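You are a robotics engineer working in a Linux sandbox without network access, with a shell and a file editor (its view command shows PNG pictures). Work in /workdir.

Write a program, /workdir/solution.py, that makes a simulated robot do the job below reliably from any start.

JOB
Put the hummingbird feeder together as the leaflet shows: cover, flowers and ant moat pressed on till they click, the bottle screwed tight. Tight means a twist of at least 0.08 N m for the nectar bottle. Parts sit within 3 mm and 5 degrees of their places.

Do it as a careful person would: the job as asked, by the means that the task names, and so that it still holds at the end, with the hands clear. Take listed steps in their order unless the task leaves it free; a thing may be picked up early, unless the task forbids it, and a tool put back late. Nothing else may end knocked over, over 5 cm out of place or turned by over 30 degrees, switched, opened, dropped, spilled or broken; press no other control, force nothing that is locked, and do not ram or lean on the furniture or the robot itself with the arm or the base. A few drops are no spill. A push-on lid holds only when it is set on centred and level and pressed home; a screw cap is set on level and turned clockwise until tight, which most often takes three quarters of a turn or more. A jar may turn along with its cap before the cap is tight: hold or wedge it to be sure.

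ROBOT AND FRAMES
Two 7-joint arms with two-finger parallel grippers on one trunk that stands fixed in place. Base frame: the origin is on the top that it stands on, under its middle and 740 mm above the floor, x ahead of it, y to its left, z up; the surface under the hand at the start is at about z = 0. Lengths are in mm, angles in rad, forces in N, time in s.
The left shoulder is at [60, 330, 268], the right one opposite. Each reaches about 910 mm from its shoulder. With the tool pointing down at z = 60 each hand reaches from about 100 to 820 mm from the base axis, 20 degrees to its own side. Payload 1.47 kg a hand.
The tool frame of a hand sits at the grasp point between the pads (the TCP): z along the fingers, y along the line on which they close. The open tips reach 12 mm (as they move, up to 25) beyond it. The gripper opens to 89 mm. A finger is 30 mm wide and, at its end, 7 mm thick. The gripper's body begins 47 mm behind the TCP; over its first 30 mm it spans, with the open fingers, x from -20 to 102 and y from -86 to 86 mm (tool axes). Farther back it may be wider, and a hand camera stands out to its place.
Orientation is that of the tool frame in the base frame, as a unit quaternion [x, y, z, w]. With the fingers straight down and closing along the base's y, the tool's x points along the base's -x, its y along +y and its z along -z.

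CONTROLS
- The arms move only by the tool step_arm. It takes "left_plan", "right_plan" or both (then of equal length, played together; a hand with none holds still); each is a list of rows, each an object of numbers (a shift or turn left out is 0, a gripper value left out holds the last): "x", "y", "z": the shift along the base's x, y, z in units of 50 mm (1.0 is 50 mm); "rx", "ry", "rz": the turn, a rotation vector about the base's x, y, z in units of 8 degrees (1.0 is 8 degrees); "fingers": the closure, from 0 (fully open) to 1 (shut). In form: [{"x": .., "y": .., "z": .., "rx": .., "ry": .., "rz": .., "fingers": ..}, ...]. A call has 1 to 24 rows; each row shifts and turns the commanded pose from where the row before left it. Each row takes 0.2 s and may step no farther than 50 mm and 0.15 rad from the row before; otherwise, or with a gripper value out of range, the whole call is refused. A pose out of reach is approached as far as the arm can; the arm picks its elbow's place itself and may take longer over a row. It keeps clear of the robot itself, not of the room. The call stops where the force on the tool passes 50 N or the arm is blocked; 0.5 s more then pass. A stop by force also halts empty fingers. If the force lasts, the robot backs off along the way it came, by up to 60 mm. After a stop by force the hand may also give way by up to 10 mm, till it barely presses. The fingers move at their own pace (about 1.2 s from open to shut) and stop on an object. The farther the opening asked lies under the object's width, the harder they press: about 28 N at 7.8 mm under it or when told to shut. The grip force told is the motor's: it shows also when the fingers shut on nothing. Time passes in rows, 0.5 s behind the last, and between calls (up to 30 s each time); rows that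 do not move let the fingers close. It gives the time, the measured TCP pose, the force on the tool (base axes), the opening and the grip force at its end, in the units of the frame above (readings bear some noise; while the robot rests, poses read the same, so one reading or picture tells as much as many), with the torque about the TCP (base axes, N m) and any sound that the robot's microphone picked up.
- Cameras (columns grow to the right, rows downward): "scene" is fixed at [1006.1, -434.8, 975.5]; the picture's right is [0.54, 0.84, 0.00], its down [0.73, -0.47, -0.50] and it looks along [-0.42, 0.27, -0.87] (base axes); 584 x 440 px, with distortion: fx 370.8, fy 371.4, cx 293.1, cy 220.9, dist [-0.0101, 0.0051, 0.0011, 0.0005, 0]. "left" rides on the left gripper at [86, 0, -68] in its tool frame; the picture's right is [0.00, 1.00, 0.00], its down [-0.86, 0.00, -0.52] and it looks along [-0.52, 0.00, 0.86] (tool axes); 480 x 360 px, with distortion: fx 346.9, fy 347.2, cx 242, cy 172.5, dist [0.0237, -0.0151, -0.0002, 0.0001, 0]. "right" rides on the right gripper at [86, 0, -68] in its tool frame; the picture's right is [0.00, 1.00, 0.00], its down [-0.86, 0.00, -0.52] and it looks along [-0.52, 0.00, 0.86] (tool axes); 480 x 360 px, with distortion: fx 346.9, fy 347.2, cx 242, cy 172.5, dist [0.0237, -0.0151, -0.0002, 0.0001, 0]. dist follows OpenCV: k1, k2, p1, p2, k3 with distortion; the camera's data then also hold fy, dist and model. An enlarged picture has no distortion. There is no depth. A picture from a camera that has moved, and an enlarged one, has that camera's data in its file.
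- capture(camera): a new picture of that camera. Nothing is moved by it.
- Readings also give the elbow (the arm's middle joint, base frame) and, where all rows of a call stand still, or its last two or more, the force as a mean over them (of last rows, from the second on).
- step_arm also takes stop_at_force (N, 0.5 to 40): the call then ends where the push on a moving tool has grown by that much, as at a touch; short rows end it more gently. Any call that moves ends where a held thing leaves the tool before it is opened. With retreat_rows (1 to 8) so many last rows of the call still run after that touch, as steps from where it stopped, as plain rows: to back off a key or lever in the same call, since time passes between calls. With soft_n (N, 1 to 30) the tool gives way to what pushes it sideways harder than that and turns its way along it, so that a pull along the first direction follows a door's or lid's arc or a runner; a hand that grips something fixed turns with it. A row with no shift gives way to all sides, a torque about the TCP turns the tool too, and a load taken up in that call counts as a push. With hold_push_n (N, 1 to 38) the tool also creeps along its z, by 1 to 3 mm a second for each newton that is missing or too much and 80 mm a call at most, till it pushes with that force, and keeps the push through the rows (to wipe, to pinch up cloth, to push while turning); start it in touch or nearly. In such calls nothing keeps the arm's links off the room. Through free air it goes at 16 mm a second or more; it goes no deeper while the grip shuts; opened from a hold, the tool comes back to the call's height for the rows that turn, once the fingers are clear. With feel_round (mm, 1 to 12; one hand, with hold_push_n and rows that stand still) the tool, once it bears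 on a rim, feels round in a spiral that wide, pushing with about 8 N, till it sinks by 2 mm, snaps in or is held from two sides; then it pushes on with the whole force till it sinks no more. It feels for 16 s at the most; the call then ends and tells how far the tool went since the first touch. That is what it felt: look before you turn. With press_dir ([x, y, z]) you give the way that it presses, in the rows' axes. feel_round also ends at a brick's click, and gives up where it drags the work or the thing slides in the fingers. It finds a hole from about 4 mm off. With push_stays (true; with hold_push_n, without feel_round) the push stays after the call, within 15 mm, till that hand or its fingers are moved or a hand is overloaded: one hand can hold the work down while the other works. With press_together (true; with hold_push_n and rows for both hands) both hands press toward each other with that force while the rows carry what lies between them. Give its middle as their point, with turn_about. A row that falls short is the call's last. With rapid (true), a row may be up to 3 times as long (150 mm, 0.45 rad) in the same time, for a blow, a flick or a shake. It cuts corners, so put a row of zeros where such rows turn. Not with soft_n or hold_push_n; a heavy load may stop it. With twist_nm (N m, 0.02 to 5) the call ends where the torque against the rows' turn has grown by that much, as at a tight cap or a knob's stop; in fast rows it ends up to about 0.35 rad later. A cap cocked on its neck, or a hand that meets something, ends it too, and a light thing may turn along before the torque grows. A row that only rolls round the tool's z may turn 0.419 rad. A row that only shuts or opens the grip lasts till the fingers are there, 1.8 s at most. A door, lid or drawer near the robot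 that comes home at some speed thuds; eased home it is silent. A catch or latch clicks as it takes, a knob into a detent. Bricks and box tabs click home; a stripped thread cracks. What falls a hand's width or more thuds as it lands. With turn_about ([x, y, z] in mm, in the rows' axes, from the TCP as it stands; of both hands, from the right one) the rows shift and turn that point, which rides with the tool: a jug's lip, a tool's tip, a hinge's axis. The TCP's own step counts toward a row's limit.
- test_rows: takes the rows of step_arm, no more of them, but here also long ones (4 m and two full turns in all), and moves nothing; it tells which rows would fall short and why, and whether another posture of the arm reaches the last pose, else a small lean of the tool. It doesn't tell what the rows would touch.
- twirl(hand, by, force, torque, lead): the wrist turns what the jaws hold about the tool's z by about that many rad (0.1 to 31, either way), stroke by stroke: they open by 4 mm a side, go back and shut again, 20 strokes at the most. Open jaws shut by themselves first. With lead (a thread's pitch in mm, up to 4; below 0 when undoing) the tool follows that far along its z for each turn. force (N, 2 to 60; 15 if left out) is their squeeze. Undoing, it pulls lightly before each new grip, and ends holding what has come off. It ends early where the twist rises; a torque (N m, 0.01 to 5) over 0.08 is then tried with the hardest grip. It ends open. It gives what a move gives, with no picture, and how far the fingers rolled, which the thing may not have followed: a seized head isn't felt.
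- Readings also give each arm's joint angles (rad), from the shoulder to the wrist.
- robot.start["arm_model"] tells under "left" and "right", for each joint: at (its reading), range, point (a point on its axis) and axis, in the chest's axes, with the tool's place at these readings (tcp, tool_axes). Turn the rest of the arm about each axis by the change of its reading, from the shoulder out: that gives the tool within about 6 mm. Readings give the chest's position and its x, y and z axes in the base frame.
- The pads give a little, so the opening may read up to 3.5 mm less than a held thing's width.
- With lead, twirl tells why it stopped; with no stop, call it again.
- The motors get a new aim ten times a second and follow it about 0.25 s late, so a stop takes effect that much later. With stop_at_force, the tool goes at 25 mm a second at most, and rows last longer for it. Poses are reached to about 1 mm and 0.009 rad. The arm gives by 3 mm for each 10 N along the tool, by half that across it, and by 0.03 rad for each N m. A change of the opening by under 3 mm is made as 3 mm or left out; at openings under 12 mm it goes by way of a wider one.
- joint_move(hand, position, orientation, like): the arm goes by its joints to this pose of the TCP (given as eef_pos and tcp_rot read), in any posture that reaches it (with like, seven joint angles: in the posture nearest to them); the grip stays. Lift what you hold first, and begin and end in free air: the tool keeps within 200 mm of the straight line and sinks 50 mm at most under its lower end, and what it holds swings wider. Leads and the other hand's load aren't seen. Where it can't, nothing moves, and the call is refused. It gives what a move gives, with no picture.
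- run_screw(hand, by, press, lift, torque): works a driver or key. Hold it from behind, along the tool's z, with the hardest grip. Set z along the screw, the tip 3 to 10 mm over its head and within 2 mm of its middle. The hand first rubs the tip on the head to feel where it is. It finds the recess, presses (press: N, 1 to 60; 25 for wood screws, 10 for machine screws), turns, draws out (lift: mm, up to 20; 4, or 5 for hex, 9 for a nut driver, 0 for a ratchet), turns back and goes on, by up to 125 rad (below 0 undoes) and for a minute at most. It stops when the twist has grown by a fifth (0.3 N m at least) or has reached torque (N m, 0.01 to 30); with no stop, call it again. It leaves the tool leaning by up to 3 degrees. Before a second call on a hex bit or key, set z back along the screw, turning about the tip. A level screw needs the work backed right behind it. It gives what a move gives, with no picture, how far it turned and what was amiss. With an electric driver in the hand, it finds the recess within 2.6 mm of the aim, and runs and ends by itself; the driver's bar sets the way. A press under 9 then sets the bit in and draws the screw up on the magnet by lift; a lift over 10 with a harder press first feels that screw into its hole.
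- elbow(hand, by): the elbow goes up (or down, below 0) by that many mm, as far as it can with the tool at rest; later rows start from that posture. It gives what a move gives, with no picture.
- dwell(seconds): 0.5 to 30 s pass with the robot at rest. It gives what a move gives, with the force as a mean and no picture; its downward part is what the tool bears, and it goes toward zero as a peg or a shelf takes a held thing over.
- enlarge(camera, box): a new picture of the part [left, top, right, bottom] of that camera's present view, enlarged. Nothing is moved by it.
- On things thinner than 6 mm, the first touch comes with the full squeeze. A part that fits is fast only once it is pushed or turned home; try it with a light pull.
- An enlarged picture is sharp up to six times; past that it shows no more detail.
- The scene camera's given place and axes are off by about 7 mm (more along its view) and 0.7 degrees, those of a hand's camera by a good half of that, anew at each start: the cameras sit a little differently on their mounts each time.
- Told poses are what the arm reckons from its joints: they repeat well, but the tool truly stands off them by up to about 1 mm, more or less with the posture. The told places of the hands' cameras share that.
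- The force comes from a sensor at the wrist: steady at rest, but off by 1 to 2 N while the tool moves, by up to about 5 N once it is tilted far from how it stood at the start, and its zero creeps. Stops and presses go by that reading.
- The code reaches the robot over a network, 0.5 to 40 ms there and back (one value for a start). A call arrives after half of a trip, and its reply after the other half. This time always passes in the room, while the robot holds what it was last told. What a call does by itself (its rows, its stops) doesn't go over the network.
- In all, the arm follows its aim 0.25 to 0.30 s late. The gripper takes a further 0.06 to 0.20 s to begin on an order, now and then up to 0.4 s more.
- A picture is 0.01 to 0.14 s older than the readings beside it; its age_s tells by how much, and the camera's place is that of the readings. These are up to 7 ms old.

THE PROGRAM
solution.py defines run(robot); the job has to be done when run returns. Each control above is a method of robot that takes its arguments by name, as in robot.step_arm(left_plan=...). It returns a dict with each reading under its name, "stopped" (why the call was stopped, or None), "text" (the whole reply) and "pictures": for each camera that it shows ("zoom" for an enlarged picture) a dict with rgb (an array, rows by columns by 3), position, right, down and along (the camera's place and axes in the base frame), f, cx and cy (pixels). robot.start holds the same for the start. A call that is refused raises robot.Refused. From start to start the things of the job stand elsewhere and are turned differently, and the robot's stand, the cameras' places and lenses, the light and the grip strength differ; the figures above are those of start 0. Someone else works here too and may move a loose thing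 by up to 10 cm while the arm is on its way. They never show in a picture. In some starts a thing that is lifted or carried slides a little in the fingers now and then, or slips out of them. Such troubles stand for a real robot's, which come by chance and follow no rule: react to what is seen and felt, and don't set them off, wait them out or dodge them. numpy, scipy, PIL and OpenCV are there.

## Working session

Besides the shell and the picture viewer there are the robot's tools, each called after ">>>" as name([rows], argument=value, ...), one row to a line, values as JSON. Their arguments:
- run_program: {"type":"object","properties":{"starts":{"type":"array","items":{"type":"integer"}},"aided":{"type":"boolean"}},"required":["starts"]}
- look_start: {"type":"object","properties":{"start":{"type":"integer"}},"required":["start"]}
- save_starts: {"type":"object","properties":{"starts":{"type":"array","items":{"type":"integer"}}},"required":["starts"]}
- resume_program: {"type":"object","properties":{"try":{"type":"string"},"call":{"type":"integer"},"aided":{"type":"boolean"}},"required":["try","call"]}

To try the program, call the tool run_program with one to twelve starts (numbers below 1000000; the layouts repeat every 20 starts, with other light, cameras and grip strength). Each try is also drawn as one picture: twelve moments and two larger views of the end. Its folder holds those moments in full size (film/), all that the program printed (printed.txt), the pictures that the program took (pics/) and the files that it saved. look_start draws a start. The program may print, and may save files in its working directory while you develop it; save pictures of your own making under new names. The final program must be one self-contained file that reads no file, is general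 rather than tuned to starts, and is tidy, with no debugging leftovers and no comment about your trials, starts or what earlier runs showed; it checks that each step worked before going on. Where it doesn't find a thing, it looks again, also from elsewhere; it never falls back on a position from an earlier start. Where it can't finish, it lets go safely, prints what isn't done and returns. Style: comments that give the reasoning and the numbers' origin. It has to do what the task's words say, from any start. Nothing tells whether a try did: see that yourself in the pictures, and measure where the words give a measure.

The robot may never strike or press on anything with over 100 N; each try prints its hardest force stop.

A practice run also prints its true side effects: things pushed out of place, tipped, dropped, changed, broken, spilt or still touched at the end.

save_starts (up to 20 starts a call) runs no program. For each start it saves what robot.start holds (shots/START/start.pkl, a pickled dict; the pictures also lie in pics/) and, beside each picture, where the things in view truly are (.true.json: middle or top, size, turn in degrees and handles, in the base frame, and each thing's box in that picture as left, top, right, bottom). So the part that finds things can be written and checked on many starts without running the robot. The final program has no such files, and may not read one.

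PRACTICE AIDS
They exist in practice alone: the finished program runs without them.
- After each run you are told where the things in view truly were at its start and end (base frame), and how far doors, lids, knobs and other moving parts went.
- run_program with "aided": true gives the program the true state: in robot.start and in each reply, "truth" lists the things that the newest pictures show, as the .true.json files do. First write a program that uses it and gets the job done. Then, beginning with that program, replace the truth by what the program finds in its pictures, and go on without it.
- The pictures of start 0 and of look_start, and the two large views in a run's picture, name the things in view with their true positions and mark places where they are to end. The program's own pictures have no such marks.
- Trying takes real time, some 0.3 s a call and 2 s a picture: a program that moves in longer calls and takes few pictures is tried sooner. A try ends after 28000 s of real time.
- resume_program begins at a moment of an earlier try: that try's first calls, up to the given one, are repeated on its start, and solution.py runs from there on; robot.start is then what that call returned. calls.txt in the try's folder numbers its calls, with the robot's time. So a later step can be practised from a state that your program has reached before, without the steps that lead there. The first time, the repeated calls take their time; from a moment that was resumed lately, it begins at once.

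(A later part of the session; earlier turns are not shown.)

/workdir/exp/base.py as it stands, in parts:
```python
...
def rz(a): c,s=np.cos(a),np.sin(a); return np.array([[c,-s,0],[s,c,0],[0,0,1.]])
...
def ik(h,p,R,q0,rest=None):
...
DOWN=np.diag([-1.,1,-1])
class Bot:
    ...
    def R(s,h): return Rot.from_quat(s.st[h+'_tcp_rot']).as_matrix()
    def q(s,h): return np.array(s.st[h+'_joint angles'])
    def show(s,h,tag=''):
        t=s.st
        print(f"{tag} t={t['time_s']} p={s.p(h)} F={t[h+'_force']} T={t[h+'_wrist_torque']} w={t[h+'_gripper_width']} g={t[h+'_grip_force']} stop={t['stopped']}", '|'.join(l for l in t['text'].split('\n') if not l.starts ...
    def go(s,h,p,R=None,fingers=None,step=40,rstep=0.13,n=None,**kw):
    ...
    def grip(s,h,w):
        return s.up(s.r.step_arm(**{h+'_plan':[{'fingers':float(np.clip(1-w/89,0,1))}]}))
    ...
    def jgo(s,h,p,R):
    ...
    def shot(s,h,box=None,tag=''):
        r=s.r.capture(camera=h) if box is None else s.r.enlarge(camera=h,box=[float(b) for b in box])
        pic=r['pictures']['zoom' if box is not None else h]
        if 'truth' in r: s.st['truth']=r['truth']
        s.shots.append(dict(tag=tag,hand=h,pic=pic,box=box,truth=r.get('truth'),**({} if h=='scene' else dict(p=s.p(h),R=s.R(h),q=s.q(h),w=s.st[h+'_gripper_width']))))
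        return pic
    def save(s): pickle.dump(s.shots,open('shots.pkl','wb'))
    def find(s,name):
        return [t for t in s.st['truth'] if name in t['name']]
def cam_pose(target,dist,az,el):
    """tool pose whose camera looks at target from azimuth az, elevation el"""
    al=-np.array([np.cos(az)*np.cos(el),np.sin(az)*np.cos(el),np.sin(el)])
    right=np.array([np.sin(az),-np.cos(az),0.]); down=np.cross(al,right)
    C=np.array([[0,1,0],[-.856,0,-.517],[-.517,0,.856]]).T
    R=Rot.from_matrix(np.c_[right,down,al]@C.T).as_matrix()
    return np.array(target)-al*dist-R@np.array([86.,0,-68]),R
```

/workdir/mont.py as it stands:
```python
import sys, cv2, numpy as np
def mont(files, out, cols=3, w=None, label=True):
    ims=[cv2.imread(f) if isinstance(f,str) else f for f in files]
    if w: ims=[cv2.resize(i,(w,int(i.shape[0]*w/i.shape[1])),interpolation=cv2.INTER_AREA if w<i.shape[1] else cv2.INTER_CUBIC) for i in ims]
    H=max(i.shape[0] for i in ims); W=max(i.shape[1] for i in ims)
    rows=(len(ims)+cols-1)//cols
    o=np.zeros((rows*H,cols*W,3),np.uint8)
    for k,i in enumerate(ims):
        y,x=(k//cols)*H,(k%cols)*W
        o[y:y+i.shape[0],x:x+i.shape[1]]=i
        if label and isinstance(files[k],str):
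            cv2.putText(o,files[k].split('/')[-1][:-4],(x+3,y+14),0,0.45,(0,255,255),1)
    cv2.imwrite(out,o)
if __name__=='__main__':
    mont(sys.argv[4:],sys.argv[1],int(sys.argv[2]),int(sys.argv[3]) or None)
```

View /workdir/v/a.png

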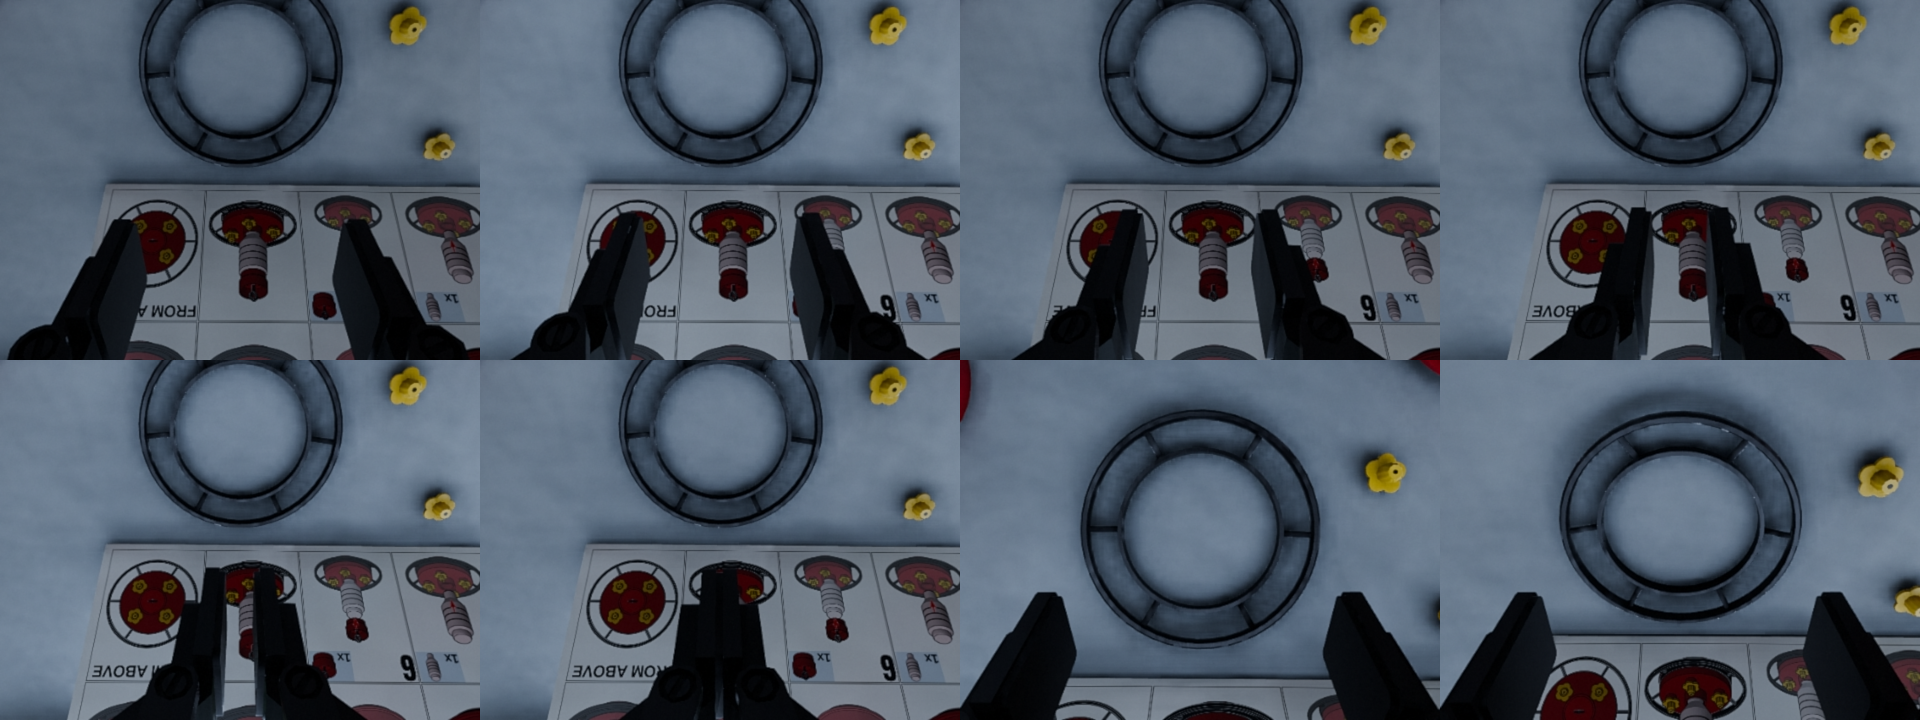

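View /workdir/v/b.png

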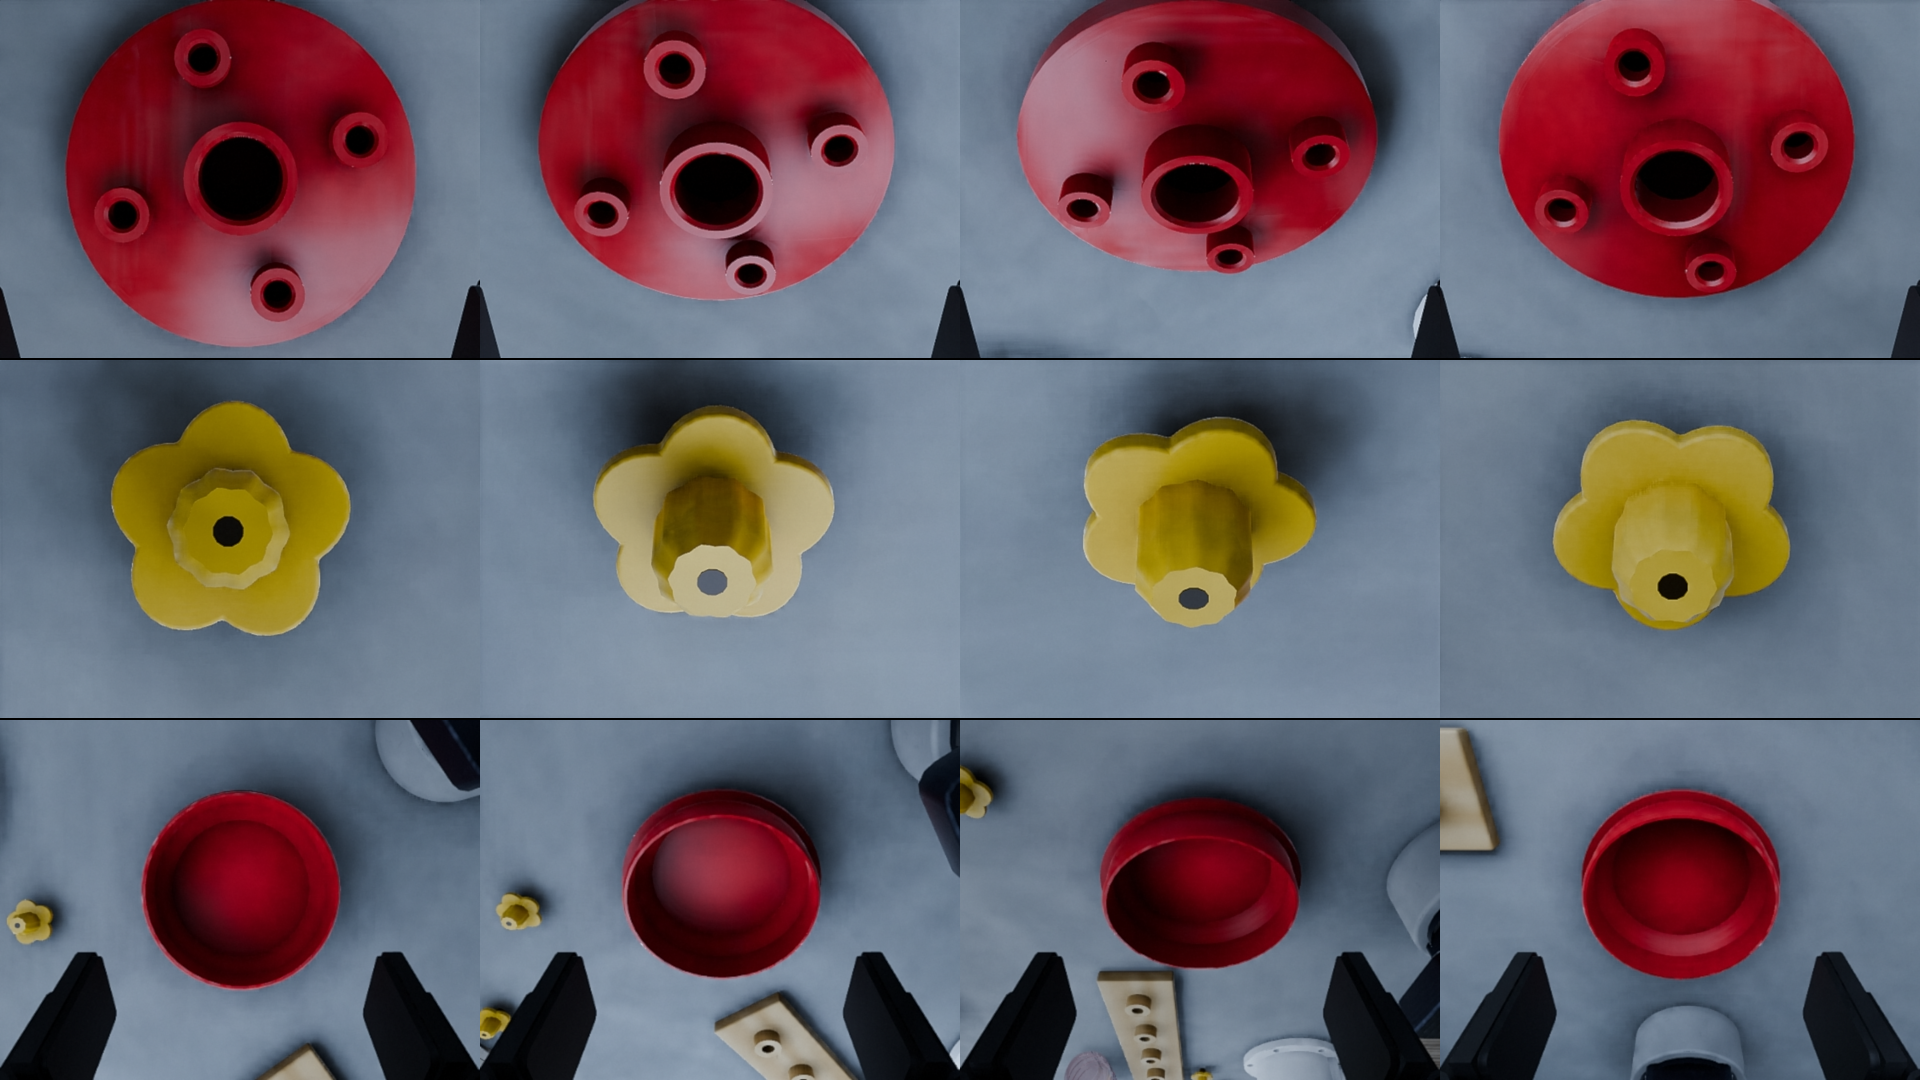

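```bash
cd /workdir; python3 - <<'EOF'
import pickle, numpy as np, cv2
from scipy.spatial.transform import Rotation as Rot
from mont import mont
np.set_printoptions(precision=2,suppress=True,linewidth=170)
def mount(p,R,pic):
    C=np.c_[pic['right'],pic['down'],pic['along']]
    return R.T@(pic['position']-p), np.degrees(Rot.from_matrix(R.T@C).as_euler('xyz'))
ims=[]
for st in range(0,20,2):
  s=pickle.load(open(f'shots/{st}/start.pkl','rb'))
  o=[]
  for h in ('left','right'):
    o+=mount(np.array(s[h+'_eef_pos']),Rot.from_quat(s[h+'_tcp_rot']).as_matrix(),s['pictures'][h])
  print(st,*o,s['pictures']['left']['dist'],s['pictures']['left']['cx'])
  ims.append(s['pictures']['left']['rgb'][:,:,::-1])
S=pickle.load(open('runs/004_start15/shots.pkl','rb'))
for s in S[:-1:4]: print(*mount(s['p'],s['R'],s['pic']),s['pic']['f'],s['pic']['cx'],s['pic']['cy'],s['box'],s['pic']['rgb'].shape)
mont(ims,'v/a.png',5,360)
EOF
```

```text
0 [ 86.8   0.1 -66.4] [-31.12   0.    90.04] [ 86.3   -0.37 -68.5 ] [-31.15  -0.01  90.  ] [ 0.02 -0.02 -0.    0.    0.  ] 242.0
2 [ 86.4    0.03 -67.  ] [-31.19  -0.    89.91] [ 86.83   0.17 -68.45] [-31.14   0.03  89.9 ] [ 0.02 -0.02 -0.    0.    0.  ] 242.0
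4 [ 86.7   -0.11 -66.3 ] [-31.18  -0.05  89.89] [ 86.3    0.06 -68.8 ] [-31.2   -0.05  89.87] [ 0.02 -0.02 -0.    0.    0.  ] 242.0
6 [ 86.5  -0.2 -66.9] [-31.24   0.02  89.93] [ 86.6   0.4 -68.4] [-31.22   0.05  89.95] [ 0.02 -0.02 -0.    0.    0.  ] 242.0
8 [ 86.8   0.2 -66.5] [-31.19   0.12  90.05] [ 86.44  -0.4  -68.43] [-31.22   0.1   89.98] [ 0.02 -0.02 -0.    0.    0.  ] 242.0
10 [ 86.33  -0.03 -66.63] [-31.14   0.04  90.02] [ 86.94  -0.27 -68.33] [-31.14   0.01  89.96] [ 0.02 -0.02 -0.    0.    0.  ] 242.0
12 [ 86.9    0.03 -66.4 ] [-31.22  -0.04  90.04] [ 86.36   0.   -68.57] [-31.19  -0.06  90.05] [ 0.02 -0.02 -0.    0.    0.  ] 242.0
14 [ 86.8   -0.07 -66.5 ] [-31.11  -0.07  89.99] [ 86.1   0.1 -68.6] [-31.11  -0.06  89.97] [ 0.02 -0.02 -0.    0.    0.  ] 242.0
16 [ 86.47  -0.3  -66.37] [-31.17  -0.1   90.1 ] [ 86.86  -0.1  -68.67] [-31.14  -0.06  90.07] [ 0.02 -0.02 -0.    0.    0.  ] 242.0
18 [ 86.4   -0.02 -67.  ] [-31.13  -0.1   90.02] [ 86.7   -0.23 -68.2 ] [-31.16  -0.11  89.99] [ 0.02 -0.02 -0.    0.    0.  ] 242.0
[ 86.77  -0.52 -68.58] [-31.17   0.    90.08] 346.9 242.0 172.5 None (360, 480, 3)
[ 86.77  -0.52 -68.58] [-31.17   0.01  90.07] 346.9 242.0 172.5 None (360, 480, 3)
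[ 86.94  -0.75 -68.63] [-31.13   0.02  90.  ] 346.9 242.0 172.5 None (360, 480, 3)
[ 86.65  -0.25 -68.68] [-31.07   0.01  90.02] 593.8 239.9 178.1 [102, 68, 382, 278] (358, 480, 3)
[ 86.56   0.   -68.72] [-31.13   0.08  89.98] 593.8 239.9 178.1 [102, 68, 382, 278] (358, 480, 3)
[ 87.32  -0.75 -68.23] [-31.25   0.06  90.05] 1382.7 239.9 177.1 [182, 128, 302, 218] (358, 480, 3)
[ 86.78   0.1  -68.67] [-31.12   0.01  90.04] 1382.7 239.9 177.1 [182, 128, 302, 218] (358, 480, 3)
[ 86.85  -0.11 -68.52] [-31.15  -0.01  90.04] 346.9 242.0 172.5 None (360, 480, 3)
```

View /workdir/v/a.png

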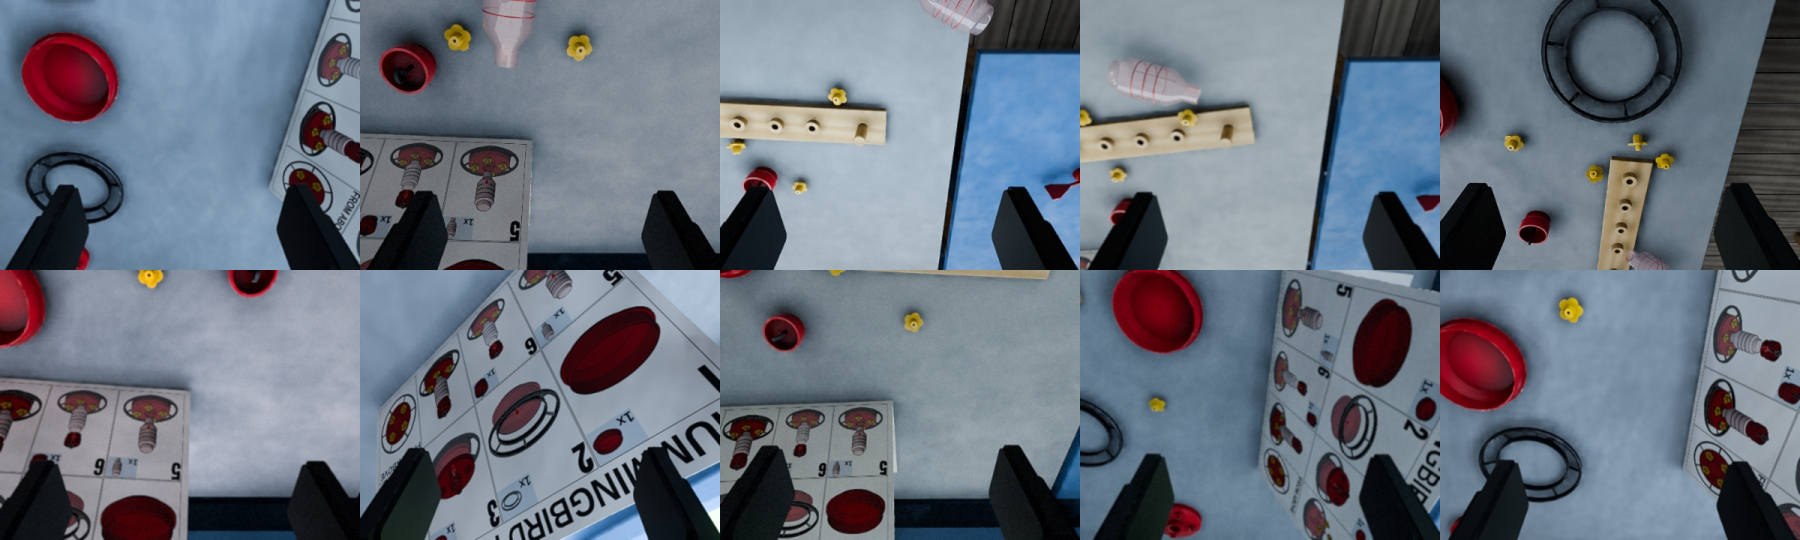

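```bash
cd /workdir; cat >> exp/base.py <<'EOF'
def tip(w): return 12+np.sqrt(55**2-(35.465-(88.9-w)/2)**2)-42.04
def down(yaw): return rz(yaw)@DOWN
def zoom_at(b,h,P,size,tag=''):
    R=b.R(h); C=R@np.array([[0,1,0],[-.856,0,-.517],[-.517,0,.856]]).T; c=b.p(h)+R@np.array([86.,0,-68])
    x=C.T@(np.array(P)-c); u=242+347*x[0]/x[2]; v=172.5+347*x[1]/x[2]; s=min(479,max(80,347*size/x[2]))
    u=np.clip(u,s/2,480-s/2); v=np.clip(v,s*.375,360-s*.375)
    return b.shot(h,[u-s/2,v-s*.375,u+s/2,v+s*.375],tag)
def tr(b,name,near=None):
    L=b.find(name)
    if near is not None: L=sorted(L,key=lambda t:np.linalg.norm(np.array(t['centre'][:2])-near[:2]))[:1]
    return [(t['centre'],t['yaw'],t['tilt']) for t in L]
EOF
cat > exp/e2.py <<'EOF'
def run(robot):
    b=Bot(robot); h='right'; o='left'
    B=np.array([180.,6,0]); up=np.array([0,0,1.])
    p,R=cam_pose(B+up*45,250,0.9,0.12); b.jgo(o,p+up*120,R); b.go(o,p); b.show(o)
    zoom_at(b,o,B+up*25,170,'basin side')
    # ring
    C=np.array([351.,-200,0]); a=np.radians(-92+30); u=np.array([np.cos(a),np.sin(a),0]); R=down(a+np.pi/2)
    b.jgo(h,C+u*88+up*100,R); b.go(h,C+u*88+up*(tip(4)+7),R,fingers=1-20/89); b.show(h,'at ring')
    b.grip(h,0); b.show(h,'grip'); b.go(h,b.p(h)+up*70); b.shot(h,tag='ring held'); b.show(h,'lift')
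    b.go(h,B+u*88+up*(tip(4)+7+60),R); zoom_at(b,o,B+up*50,240,'ring side'); b.shot(h,tag='ring over'); print(tr(b,'ring'))
    b.go(h,B+u*88+up*(tip(4)+7+5),R,stop_at_force=3); b.show(h,'ring down'); zoom_at(b,o,B+up*30,220,'ring down'); print(tr(b,'ring'),tr(b,'basin'))
    b.grip(h,20); b.go(h,b.p(h)+up*80); zoom_at(b,o,B+up*30,220,'ring on'); print(tr(b,'ring'),tr(b,'basin'))
    B[:2]=tr(b,'basin')[0][0][:2]
    # cover
    C=np.array([232.,-439,0]); R=down(np.radians(-117+90+45))
    b.jgo(h,C+up*130,R); b.shot(h,tag='cover'); b.go(h,C+up*(tip(38)+14),R,fingers=1-52/89); b.show(h,'at cover')
    b.grip(h,0); b.show(h,'grip'); b.go(h,b.p(h)+up*90); b.shot(h,tag='cover held')
    b.go(h,B+up*(tip(38)+14+90),R); zoom_at(b,o,B+up*100,170,'cover side'); b.shot(h,tag='cover over'); print(tr(b,'cover'))
    b.go(h,B+up*(tip(38)+14+45),R)
    b.go(h,B+up*(tip(38)+14+15),R,stop_at_force=3); b.show(h,'cover touch'); zoom_at(b,o,B+up*40,170,'cover touch'); print(tr(b,'cover'),tr(b,'basin'))
    for k in range(7):
        r=b.go(h,b.p(h)-up*2.5); b.show(h,'push')
        if 'click' in r['text'] or r['stopped'] or r[h+'_force'][2]>38: break
    zoom_at(b,o,B+up*40,170,'cover pressed'); print(tr(b,'cover'),tr(b,'basin'))
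    b.grip(h,52); b.go(h,b.p(h)+up*60); b.shot(h,tag='cover on'); print(tr(b,'cover'),tr(b,'basin'))
    # flower
    C=np.array([308.,-60,0]); R=down(0)
    b.go(h,C+up*110,R); b.go(h,C+up*(tip(13)+14),R,fingers=1-30/89); zoom_at(b,h,C+up*15,60,'at flower'); b.show(h,'at flower')
    b.grip(h,0); b.show(h,'grip'); b.go(h,b.p(h)+up*70); zoom_at(b,h,b.p(h)-up*25,60,'flower held')
    b.go(h,B+[30,30,120],R); zoom_at(b,o,b.p(h)-up*20,60,'flower side'); print(tr(b,'flower',b.p(h)))
    b.shot(h,tag='flower over'); print(tr(b,'cover'),tr(b,'basin'))
    b.save()
EOF
cat exp/base.py exp/e2.py > solution.py; python3 - <<'EOF'
exec(open('exp/base.py').read())
p,R=cam_pose([180,6,45],250,0.9,0.12); print(p)
for q7 in (-2,0,2):
    print(ik('left',p,R,[0.904, -0.557, -0.307, 2.162, -0.161, 1.515, q7],np.zeros(7)))
EOF
```

```text
[268.062 116.972 100.82 ]
(array([ 1.455, -2.02 , -1.724,  2.701, -1.256,  1.656, -3.05 ]), np.float64(1.2491057993535066))
(array([ 0.265, -0.028, -0.017,  2.645,  0.884,  1.191,  0.515]), np.float64(2.187745143260003e-05))
(array([ 0.265, -0.028, -0.017,  2.645,  0.884,  1.191,  0.515]), np.float64(6.600715739876308e-09))
```

```bash
cd /workdir; sed -i 's/cam_pose(B+up\*45,250/cam_pose(B+up*45,290/' exp/e2.py; cat exp/base.py exp/e2.py > solution.py
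```

```text
(no output)
```

>>> run_program(starts=[15,35], aided=true)

```text
start 15: the program ran to its end; ended at 45 s after 48 calls; force stops 0; side effects: feeder flower is still touched; picture: runs/005_start15/film.png
truly, at the start (base frame, mm): feeder basin middle [180.0, 6.0, 20.0], turned 19.0 degrees; perch ring middle [351.0, -200.0, 10.0], turned -92.0 degrees; feeder cover middle [232.0, -439.0, 15.0], turned -117.0 degrees; plastic flower middle [178.0, 372.0, 13.0], turned 47.0 degrees; plastic flower middle [148.0, 431.0, 11.0], turned -150.0 degrees; plastic flower middle [308.0, -60.0, 13.0], turned -76.0 degrees; plastic flower middle [421.0, 0.0, 13.0], turned 63.0 degrees; nectar bottle middle [321.0, 352.0, 27.0], turned 92.0 degrees; ant moat middle [479.0, 187.0, 28.0], turned -159.0 degrees; feeder leaflet middle [567.0, -138.0, 133.0], turned -91.0 degrees; drying board middle [240.0, 298.0, 28.0], turned -90.0 degrees
truly, at the end (base frame, mm): feeder basin middle [183.0, 8.0, 20.0], turned 19.0 degrees; perch ring middle [184.0, 7.0, 28.0], turned -93.0 degrees; feeder cover middle [232.0, -439.0, 15.0], turned -117.0 degrees; plastic flower middle [178.0, 372.0, 13.0], turned 47.0 degrees; plastic flower middle [148.0, 431.0, 11.0], turned -150.0 degrees; plastic flower middle [213.0, 39.0, 93.0], turned -76.0 degrees; plastic flower middle [421.0, 0.0, 13.0], turned 63.0 degrees; nectar bottle middle [321.0, 352.0, 27.0], turned 92.0 degrees; ant moat middle [479.0, 187.0, 28.0], turned -159.0 degrees; drying board middle [240.0, 298.0, 28.0], turned -90.0 degrees; feeder leaflet middle [567.0, -138.0, 133.0], turned -91.0 degrees
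g=0.1 stop=None right hand out of reach, approached as far as the arm can: row 3 (row 3: joint 2, 7 at its end (1 is at the shoulder); short by 21.0 mm and 0.0 rad)|right joints allow a turn about the tool's z of: [6.109, 0.0]
grip t=24.6 p=[ 233.8 -437.6   59.7] F=[0.0, 0.0, 0.0] T=[0.0, 0.0, 0.0] w=0.0 g=21.4 stop=None right joints allow a turn about the tool's z of: [6.109, 0.0]
[([232.0, -439.0, 15.0], -117.0, 0)]
cover touch t=29.8 p=[ 218.7 -313.5  139.3] F=[0.2, -0.1, 0.0] T=[0.01, 0.04, 0.0] w=0.0 g=21.9 stop=None right hand out of reach, approached as far as the arm can: row 1 (row 1: the arm would meet the robot's body; short by 20.0 mm and 0.0 rad)|right joints allow a turn about the tool's z of: [0.0, -0.698]
[([232.0, -439.0, 15.0], -117.0, 0)] [([183.0, 8.0, 20.0], 19.0, 0)]
push t=30.6 p=[ 218.7 -313.5  139.3] F=[0.0, 0.0, 0.0] T=[0.0, 0.0, 0.0] w=0.0 g=21.8 stop=None right joints allow a turn about the tool's z of: [0.0, -0.698]
push t=31.4 p=[ 218.7 -313.5  139.3] F=[0.1, 0.0, 0.0] T=[0.01, 0.01, 0.0] w=0.0 g=21.5 stop=None right joints allow a turn about the tool's z of: [0.0, -0.698]
push t=32.2 p=[ 218.7 -313.5  139.3] F=[0.1, -0.1, 0.0] T=[0.02, 0.01, 0.0] w=0.0 g=21.9 stop=None right joints allow a turn about the tool's z of: [0.0, -0.698]
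push t=33.0 p=[ 218.7 -313.5  139.3] F=[0.1, -0.1, 0.0] T=[0.01, 0.02, 0.01] w=0.0 g=22.4 stop=None right joints allow a turn about the tool's z of: [0.0, -0.698]
push t=33.8 p=[ 218.7 -313.5  139.3] F=[0.1, -0.1, 0.0] T=[0.01, 0.03, 0.0] w=0.0 g=22.4 stop=None right joints allow a turn about the tool's z of: [0.0, -0.698]
push t=34.5 p=[ 218.7 -313.5  139.3] F=[0.2, 0.0, 0.0] T=[0.0, 0.02, 0.0] w=0.0 g=22.3 stop=None right joints allow a turn about the tool's z of: [0.0, -0.698]
push t=35.3 p=[ 218.7 -313.5  139.3] F=[0.1, -0.1, 0.1] T=[0.01, 0.01, 0.0] w=0.0 g=21.9 stop=None right joints allow a turn about the tool's z of: [0.0, -0.698]
[([232.0, -439.0, 15.0], -117.0, 0)] [([183.0, 8.0, 20.0], 19.0, 0)]
[([232.0, -439.0, 15.0], -117.0, 0)] [([183.0, 8.0, 20.0], 19.0, 0)]
at flower t=40.8 p=[307.1 -60.   39. ] F=[-0.2, -0.1, 0.0] T=[0.01, -0.03, 0.0] w=29.7 g=0.0 stop=None right joints allow a turn about the tool's z of: [5.236, -1.571]
grip t=42.2 p=[308.  -59.2  39.1] F=[-0.1, 0.0, 0.1] T=[0.0, -0.02, 0.0] w=13.5 g=28.0 stop=None right joints allow a turn about the tool's z of: [5.236, -1.571]
[([213.0, 39.0, 93.0], -76.0, 1)]
[([232.0, -439.0, 15.0], -117.0, 0)] [([183.0, 8.0, 20.0], 19.0, 0)]

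start 35: the program ran to its end; ended at 42 s after 48 calls; force stops 0; side effects: feeder flower is still touched; picture: runs/005_start35/film.png
truly, at the start (base frame, mm): feeder basin middle [180.0, 6.0, 20.0], turned 19.0 degrees; perch ring middle [351.0, -200.0, 10.0], turned -92.0 degrees; feeder cover middle [232.0, -439.0, 15.0], turned -117.0 degrees; plastic flower middle [178.0, 372.0, 13.0], turned 47.0 degrees; plastic flower middle [148.0, 431.0, 11.0], turned -150.0 degrees; plastic flower middle [308.0, -60.0, 13.0], turned -76.0 degrees; plastic flower middle [421.0, 0.0, 13.0], turned 63.0 degrees; nectar bottle middle [321.0, 352.0, 27.0], turned 92.0 degrees; ant moat middle [479.0, 187.0, 28.0], turned -159.0 degrees; feeder leaflet middle [567.0, -138.0, 133.0], turned -91.0 degrees; drying board middle [240.0, 298.0, 28.0], turned -90.0 degrees
truly, at the end (base frame, mm): feeder basin middle [181.0, 6.0, 20.0], turned 19.0 degrees; perch ring middle [182.0, 5.0, 28.0], turned -91.0 degrees; feeder cover middle [232.0, -439.0, 15.0], turned -117.0 degrees; plastic flower middle [178.0, 372.0, 13.0], turned 47.0 degrees; plastic flower middle [148.0, 431.0, 11.0], turned -150.0 degrees; plastic flower middle [213.0, 36.0, 93.0], turned -76.0 degrees; plastic flower middle [421.0, 0.0, 13.0], turned 63.0 degrees; nectar bottle middle [321.0, 352.0, 27.0], turned 92.0 degrees; ant moat middle [479.0, 187.0, 28.0], turned -159.0 degrees; drying board middle [240.0, 298.0, 28.0], turned -90.0 degrees; feeder leaflet middle [567.0, -138.0, 133.0], turned -91.0 degrees
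 out of reach, approached as far as the arm can: row 3 (row 3: joint 2, 7 at its end (1 is at the shoulder); short by 27.0 mm and 0.0 rad)|right joints allow a turn about the tool's z of: [6.283, 0.0]
grip t=22.8 p=[ 233.5 -437.8   65.4] F=[0.0, 0.0, -0.2] T=[0.0, -0.01, 0.0] w=0.0 g=21.9 stop=None right joints allow a turn about the tool's z of: [6.283, 0.0]
[([232.0, -439.0, 15.0], -117.0, 0)]
cover touch t=26.6 p=[ 221.  -339.2  149.4] F=[0.1, -0.1, 0.1] T=[0.02, 0.01, 0.0] w=0.0 g=22.6 stop=None right hand out of reach, approached as far as the arm can: row 1 (row 1: the arm would meet the robot's body; short by 36.0 mm and 0.0 rad)|right joints allow a turn about the tool's z of: [0.0, -0.524]
[([232.0, -439.0, 15.0], -117.0, 0)] [([181.0, 6.0, 20.0], 19.0, 0)]
push t=27.4 p=[ 221.4 -339.5  146.7] F=[0.1, 0.0, 0.4] T=[0.0, 0.01, 0.01] w=0.0 g=21.5 stop=None right joints allow a turn about the tool's z of: [0.0, -0.524]
push t=28.1 p=[ 221.4 -339.3  144.2] F=[0.0, 0.1, 0.1] T=[-0.02, -0.01, 0.01] w=0.0 g=22.0 stop=None right joints allow a turn about the tool's z of: [0.0, -0.524]
push t=28.9 p=[ 221.6 -339.6  141.5] F=[-0.2, 0.2, 0.2] T=[-0.03, -0.03, 0.01] w=0.0 g=22.2 stop=None right joints allow a turn about the tool's z of: [0.0, -0.524]
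push t=29.6 p=[ 221.5 -339.5  139.5] F=[-0.1, -0.1, 0.2] T=[0.02, -0.02, 0.01] w=0.0 g=22.6 stop=None right joints allow a turn about the tool's z of: [0.0, -0.524]
push t=30.4 p=[ 221.4 -339.2  136.9] F=[-0.4, -0.2, 0.1] T=[0.04, -0.06, 0.01] w=0.0 g=22.6 stop=None right joints allow a turn about the tool's z of: [0.0, -0.524]
push t=31.1 p=[ 221.4 -339.5  134.6] F=[-0.1, -0.1, 0.1] T=[0.02, -0.02, 0.01] w=0.0 g=22.1 stop=None right joints allow a turn about the tool's z of: [0.0, -0.524]
push t=31.9 p=[ 221.4 -339.6  131.8] F=[-0.1, -0.1, 0.4] T=[0.02, -0.01, 0.0] w=0.0 g=21.6 stop=None right joints allow a turn about the tool's z of: [0.0, -0.524]
[([232.0, -439.0, 15.0], -117.0, 0)] [([181.0, 6.0, 20.0], 19.0, 0)]
[([232.0, -439.0, 15.0], -117.0, 0)] [([181.0, 6.0, 20.0], 19.0, 0)]
at flower t=37.7 p=[306.4 -59.3  39.2] F=[-0.4, -0.3, 0.2] T=[0.04, -0.07, 0.01] w=30.0 g=0.1 stop=None right joints allow a turn about the tool's z of: [5.236, -1.571]
grip t=39.5 p=[306.6 -59.4  39.3] F=[-0.3, -0.1, 0.3] T=[0.02, -0.05, 0.0] w=13.6 g=28.0 stop=None right joints allow a turn about the tool's z of: [5.236, -1.571]
[([213.0, 36.0, 93.0], -76.0, 1)]
[([232.0, -439.0, 15.0], -117.0, 0)] [([181.0, 6.0, 20.0], 19.0, 0)]
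```

```bash
cd /workdir; ls runs; sed 's/right joints allow.*//' runs/005*/printed.txt | cut -c1-200
```

```text
002_start11
003_start11
004_start15
005_start15
005_start35
 t=5.7 p=[293.1 148.2 105.7] F=[-0.1, -0.4, -0.7] T=[0.01, 0.07, -0.07] w=88.8 g=0.0 stop=None left joints allow a turn about the tool's z of: [3.491, -2.443]
at ring t=9.9 p=[ 392.6 -278.3   31.9] F=[0.1, -0.1, 0.0] T=[0.01, 0.01, 0.0] w=11.6 g=0.0 stop=stopped in row 2 (right hand): the held thing left the tool; the commanded pose is now the measured one 
grip t=11.3 p=[ 392.8 -278.4   31.9] F=[0.1, 0.1, 0.1] T=[-0.03, 0.02, 0.0] w=7.6 g=27.4 stop=None 
lift t=12.3 p=[ 391.8 -278.5  101.7] F=[0.2, 0.2, -0.4] T=[-0.03, 0.01, -0.01] w=7.6 g=27.7 stop=None 
[([182.0, 5.0, 69.0], -92.0, 0)]
ring down t=17.1 p=[222.1 -71.7  48.8] F=[0.1, 0.0, -0.2] T=[0.0, 0.0, -0.01] w=8.1 g=27.8 stop=stopped in row 2 (right hand): the force on the tool changed by as much as was asked; the commanded pose
[([184.0, 7.0, 31.0], -93.0, 3)] [([183.0, 8.0, 20.0], 19.0, 0)]
[([184.0, 7.0, 28.0], -93.0, 0)] [([183.0, 8.0, 20.0], 19.0, 0)]
at cover t=23.0 p=[ 233.8 -437.6   59.7] F=[-0.1, 0.0, 0.1] T=[0.0, -0.01, 0.0] w=51.6 g=0.1 stop=None right hand out of reach, approached as far as the arm can: row 3 (row 3: joint 2, 7 at its end (1
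grip t=24.6 p=[ 233.8 -437.6   59.7] F=[0.0, 0.0, 0.0] T=[0.0, 0.0, 0.0] w=0.0 g=21.4 stop=None 
[([232.0, -439.0, 15.0], -117.0, 0)]
cover touch t=29.8 p=[ 218.7 -313.5  139.3] F=[0.2, -0.1, 0.0] T=[0.01, 0.04, 0.0] w=0.0 g=21.9 stop=None right hand out of reach, approached as far as the arm can: row 1 (row 1: the arm would meet th
[([232.0, -439.0, 15.0], -117.0, 0)] [([183.0, 8.0, 20.0], 19.0, 0)]
push t=30.6 p=[ 218.7 -313.5  139.3] F=[0.0, 0.0, 0.0] T=[0.0, 0.0, 0.0] w=0.0 g=21.8 stop=None 
push t=31.4 p=[ 218.7 -313.5  139.3] F=[0.1, 0.0, 0.0] T=[0.01, 0.01, 0.0] w=0.0 g=21.5 stop=None 
push t=32.2 p=[ 218.7 -313.5  139.3] F=[0.1, -0.1, 0.0] T=[0.02, 0.01, 0.0] w=0.0 g=21.9 stop=None 
push t=33.0 p=[ 218.7 -313.5  139.3] F=[0.1, -0.1, 0.0] T=[0.01, 0.02, 0.01] w=0.0 g=22.4 stop=None 
push t=33.8 p=[ 218.7 -313.5  139.3] F=[0.1, -0.1, 0.0] T=[0.01, 0.03, 0.0] w=0.0 g=22.4 stop=None 
push t=34.5 p=[ 218.7 -313.5  139.3] F=[0.2, 0.0, 0.0] T=[0.0, 0.02, 0.0] w=0.0 g=22.3 stop=None 
push t=35.3 p=[ 218.7 -313.5  139.3] F=[0.1, -0.1, 0.1] T=[0.01, 0.01, 0.0] w=0.0 g=21.9 stop=None 
[([232.0, -439.0, 15.0], -117.0, 0)] [([183.0, 8.0, 20.0], 19.0, 0)]
[([232.0, -439.0, 15.0], -117.0, 0)] [([183.0, 8.0, 20.0], 19.0, 0)]
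at flower t=40.8 p=[307.1 -60.   39. ] F=[-0.2, -0.1, 0.0] T=[0.01, -0.03, 0.0] w=29.7 g=0.0 stop=None 
grip t=42.2 p=[308.  -59.2  39.1] F=[-0.1, 0.0, 0.1] T=[0.0, -0.02, 0.0] w=13.5 g=28.0 stop=None 
[([213.0, 39.0, 93.0], -76.0, 1)]
[([232.0, -439.0, 15.0], -117.0, 0)] [([183.0, 8.0, 20.0], 19.0, 0)]
 t=5.9 p=[292.3 148.1 105.5] F=[-0.2, 0.5, 0.0] T=[-0.04, -0.02, 0.05] w=88.8 g=0.0 stop=None left joints allow a turn about the tool's z of: [3.491, -2.443]
at ring t=8.9 p=[ 395.7 -278.    35.8] F=[1.8, -2.1, 10.1] T=[-0.01, 0.08, 0.01] w=22.0 g=4.5 stop=None 
grip t=9.9 p=[ 392.6 -278.2   31.5] F=[0.0, -0.4, 0.0] T=[0.05, 0.0, 0.0] w=11.6 g=0.5 stop=stopped in row 1 (right hand): the held thing left the tool; the commanded pose is now the measured one 
lift t=10.8 p=[ 392.3 -277.5  102.2] F=[0.2, 0.2, -0.3] T=[-0.04, 0.01, 0.0] w=8.0 g=27.6 stop=None 
[([182.0, 5.0, 68.0], -91.0, 0)]
ring down t=15.6 p=[221.8 -72.2  48.9] F=[-0.2, -0.3, 0.0] T=[0.04, -0.05, 0.0] w=8.0 g=27.6 stop=stopped in row 2 (right hand): the force on the tool changed by as much as was asked; the commanded po
[([182.0, 5.0, 30.0], -91.0, 2)] [([181.0, 6.0, 20.0], 19.0, 0)]
[([182.0, 5.0, 28.0], -91.0, 0)] [([181.0, 6.0, 20.0], 19.0, 0)]
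at cover t=21.0 p=[ 233.6 -437.8   65.9] F=[-0.1, -0.1, 0.1] T=[0.02, -0.02, 0.0] w=51.6 g=0.0 stop=None right hand out of reach, approached as far as the arm can: row 3 (row 3: joint 2, 7 at its end 
grip t=22.8 p=[ 233.5 -437.8   65.4] F=[0.0, 0.0, -0.2] T=[0.0, -0.01, 0.0] w=0.0 g=21.9 stop=None 
[([232.0, -439.0, 15.0], -117.0, 0)]
cover touch t=26.6 p=[ 221.  -339.2  149.4] F=[0.1, -0.1, 0.1] T=[0.02, 0.01, 0.0] w=0.0 g=22.6 stop=None right hand out of reach, approached as far as the arm can: row 1 (row 1: the arm would meet th
[([232.0, -439.0, 15.0], -117.0, 0)] [([181.0, 6.0, 20.0], 19.0, 0)]
push t=27.4 p=[ 221.4 -339.5  146.7] F=[0.1, 0.0, 0.4] T=[0.0, 0.01, 0.01] w=0.0 g=21.5 stop=None 
push t=28.1 p=[ 221.4 -339.3  144.2] F=[0.0, 0.1, 0.1] T=[-0.02, -0.01, 0.01] w=0.0 g=22.0 stop=None 
push t=28.9 p=[ 221.6 -339.6  141.5] F=[-0.2, 0.2, 0.2] T=[-0.03, -0.03, 0.01] w=0.0 g=22.2 stop=None 
push t=29.6 p=[ 221.5 -339.5  139.5] F=[-0.1, -0.1, 0.2] T=[0.02, -0.02, 0.01] w=0.0 g=22.6 stop=None 
push t=30.4 p=[ 221.4 -339.2  136.9] F=[-0.4, -0.2, 0.1] T=[0.04, -0.06, 0.01] w=0.0 g=22.6 stop=None 
push t=31.1 p=[ 221.4 -339.5  134.6] F=[-0.1, -0.1, 0.1] T=[0.02, -0.02, 0.01] w=0.0 g=22.1 stop=None 
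push t=31.9 p=[ 221.4 -339.6  131.8] F=[-0.1, -0.1, 0.4] T=[0.02, -0.01, 0.0] w=0.0 g=21.6 stop=None 
[([232.0, -439.0, 15.0], -117.0, 0)] [([181.0, 6.0, 20.0], 19.0, 0)]
[([232.0, -439.0, 15.0], -117.0, 0)] [([181.0, 6.0, 20.0], 19.0, 0)]
at flower t=37.7 p=[306.4 -59.3  39.2] F=[-0.4, -0.3, 0.2] T=[0.04, -0.07, 0.01] w=30.0 g=0.1 stop=None 
grip t=39.5 p=[306.6 -59.4  39.3] F=[-0.3, -0.1, 0.3] T=[0.02, -0.05, 0.0] w=13.6 g=28.0 stop=None 
[([213.0, 36.0, 93.0], -76.0, 1)]
[([232.0, -439.0, 15.0], -117.0, 0)] [([181.0, 6.0, 20.0], 19.0, 0)]
```

```bash
cd /workdir
python3 - <<'EOF'
import pickle, cv2
from mont import mont
S=pickle.load(open('runs/005_start15/shots.pkl','rb'))
im=lambda s:s['pic']['rgb'][:,:,::-1]
d={s['tag']:im(s) for s in S}
mont([d[k] for k in ('basin side','ring held','ring side','ring over','ring on','at flower','flower held','flower side','flower over')],'v/a.png',3,600)
EOF
```

```text
(no output)
```

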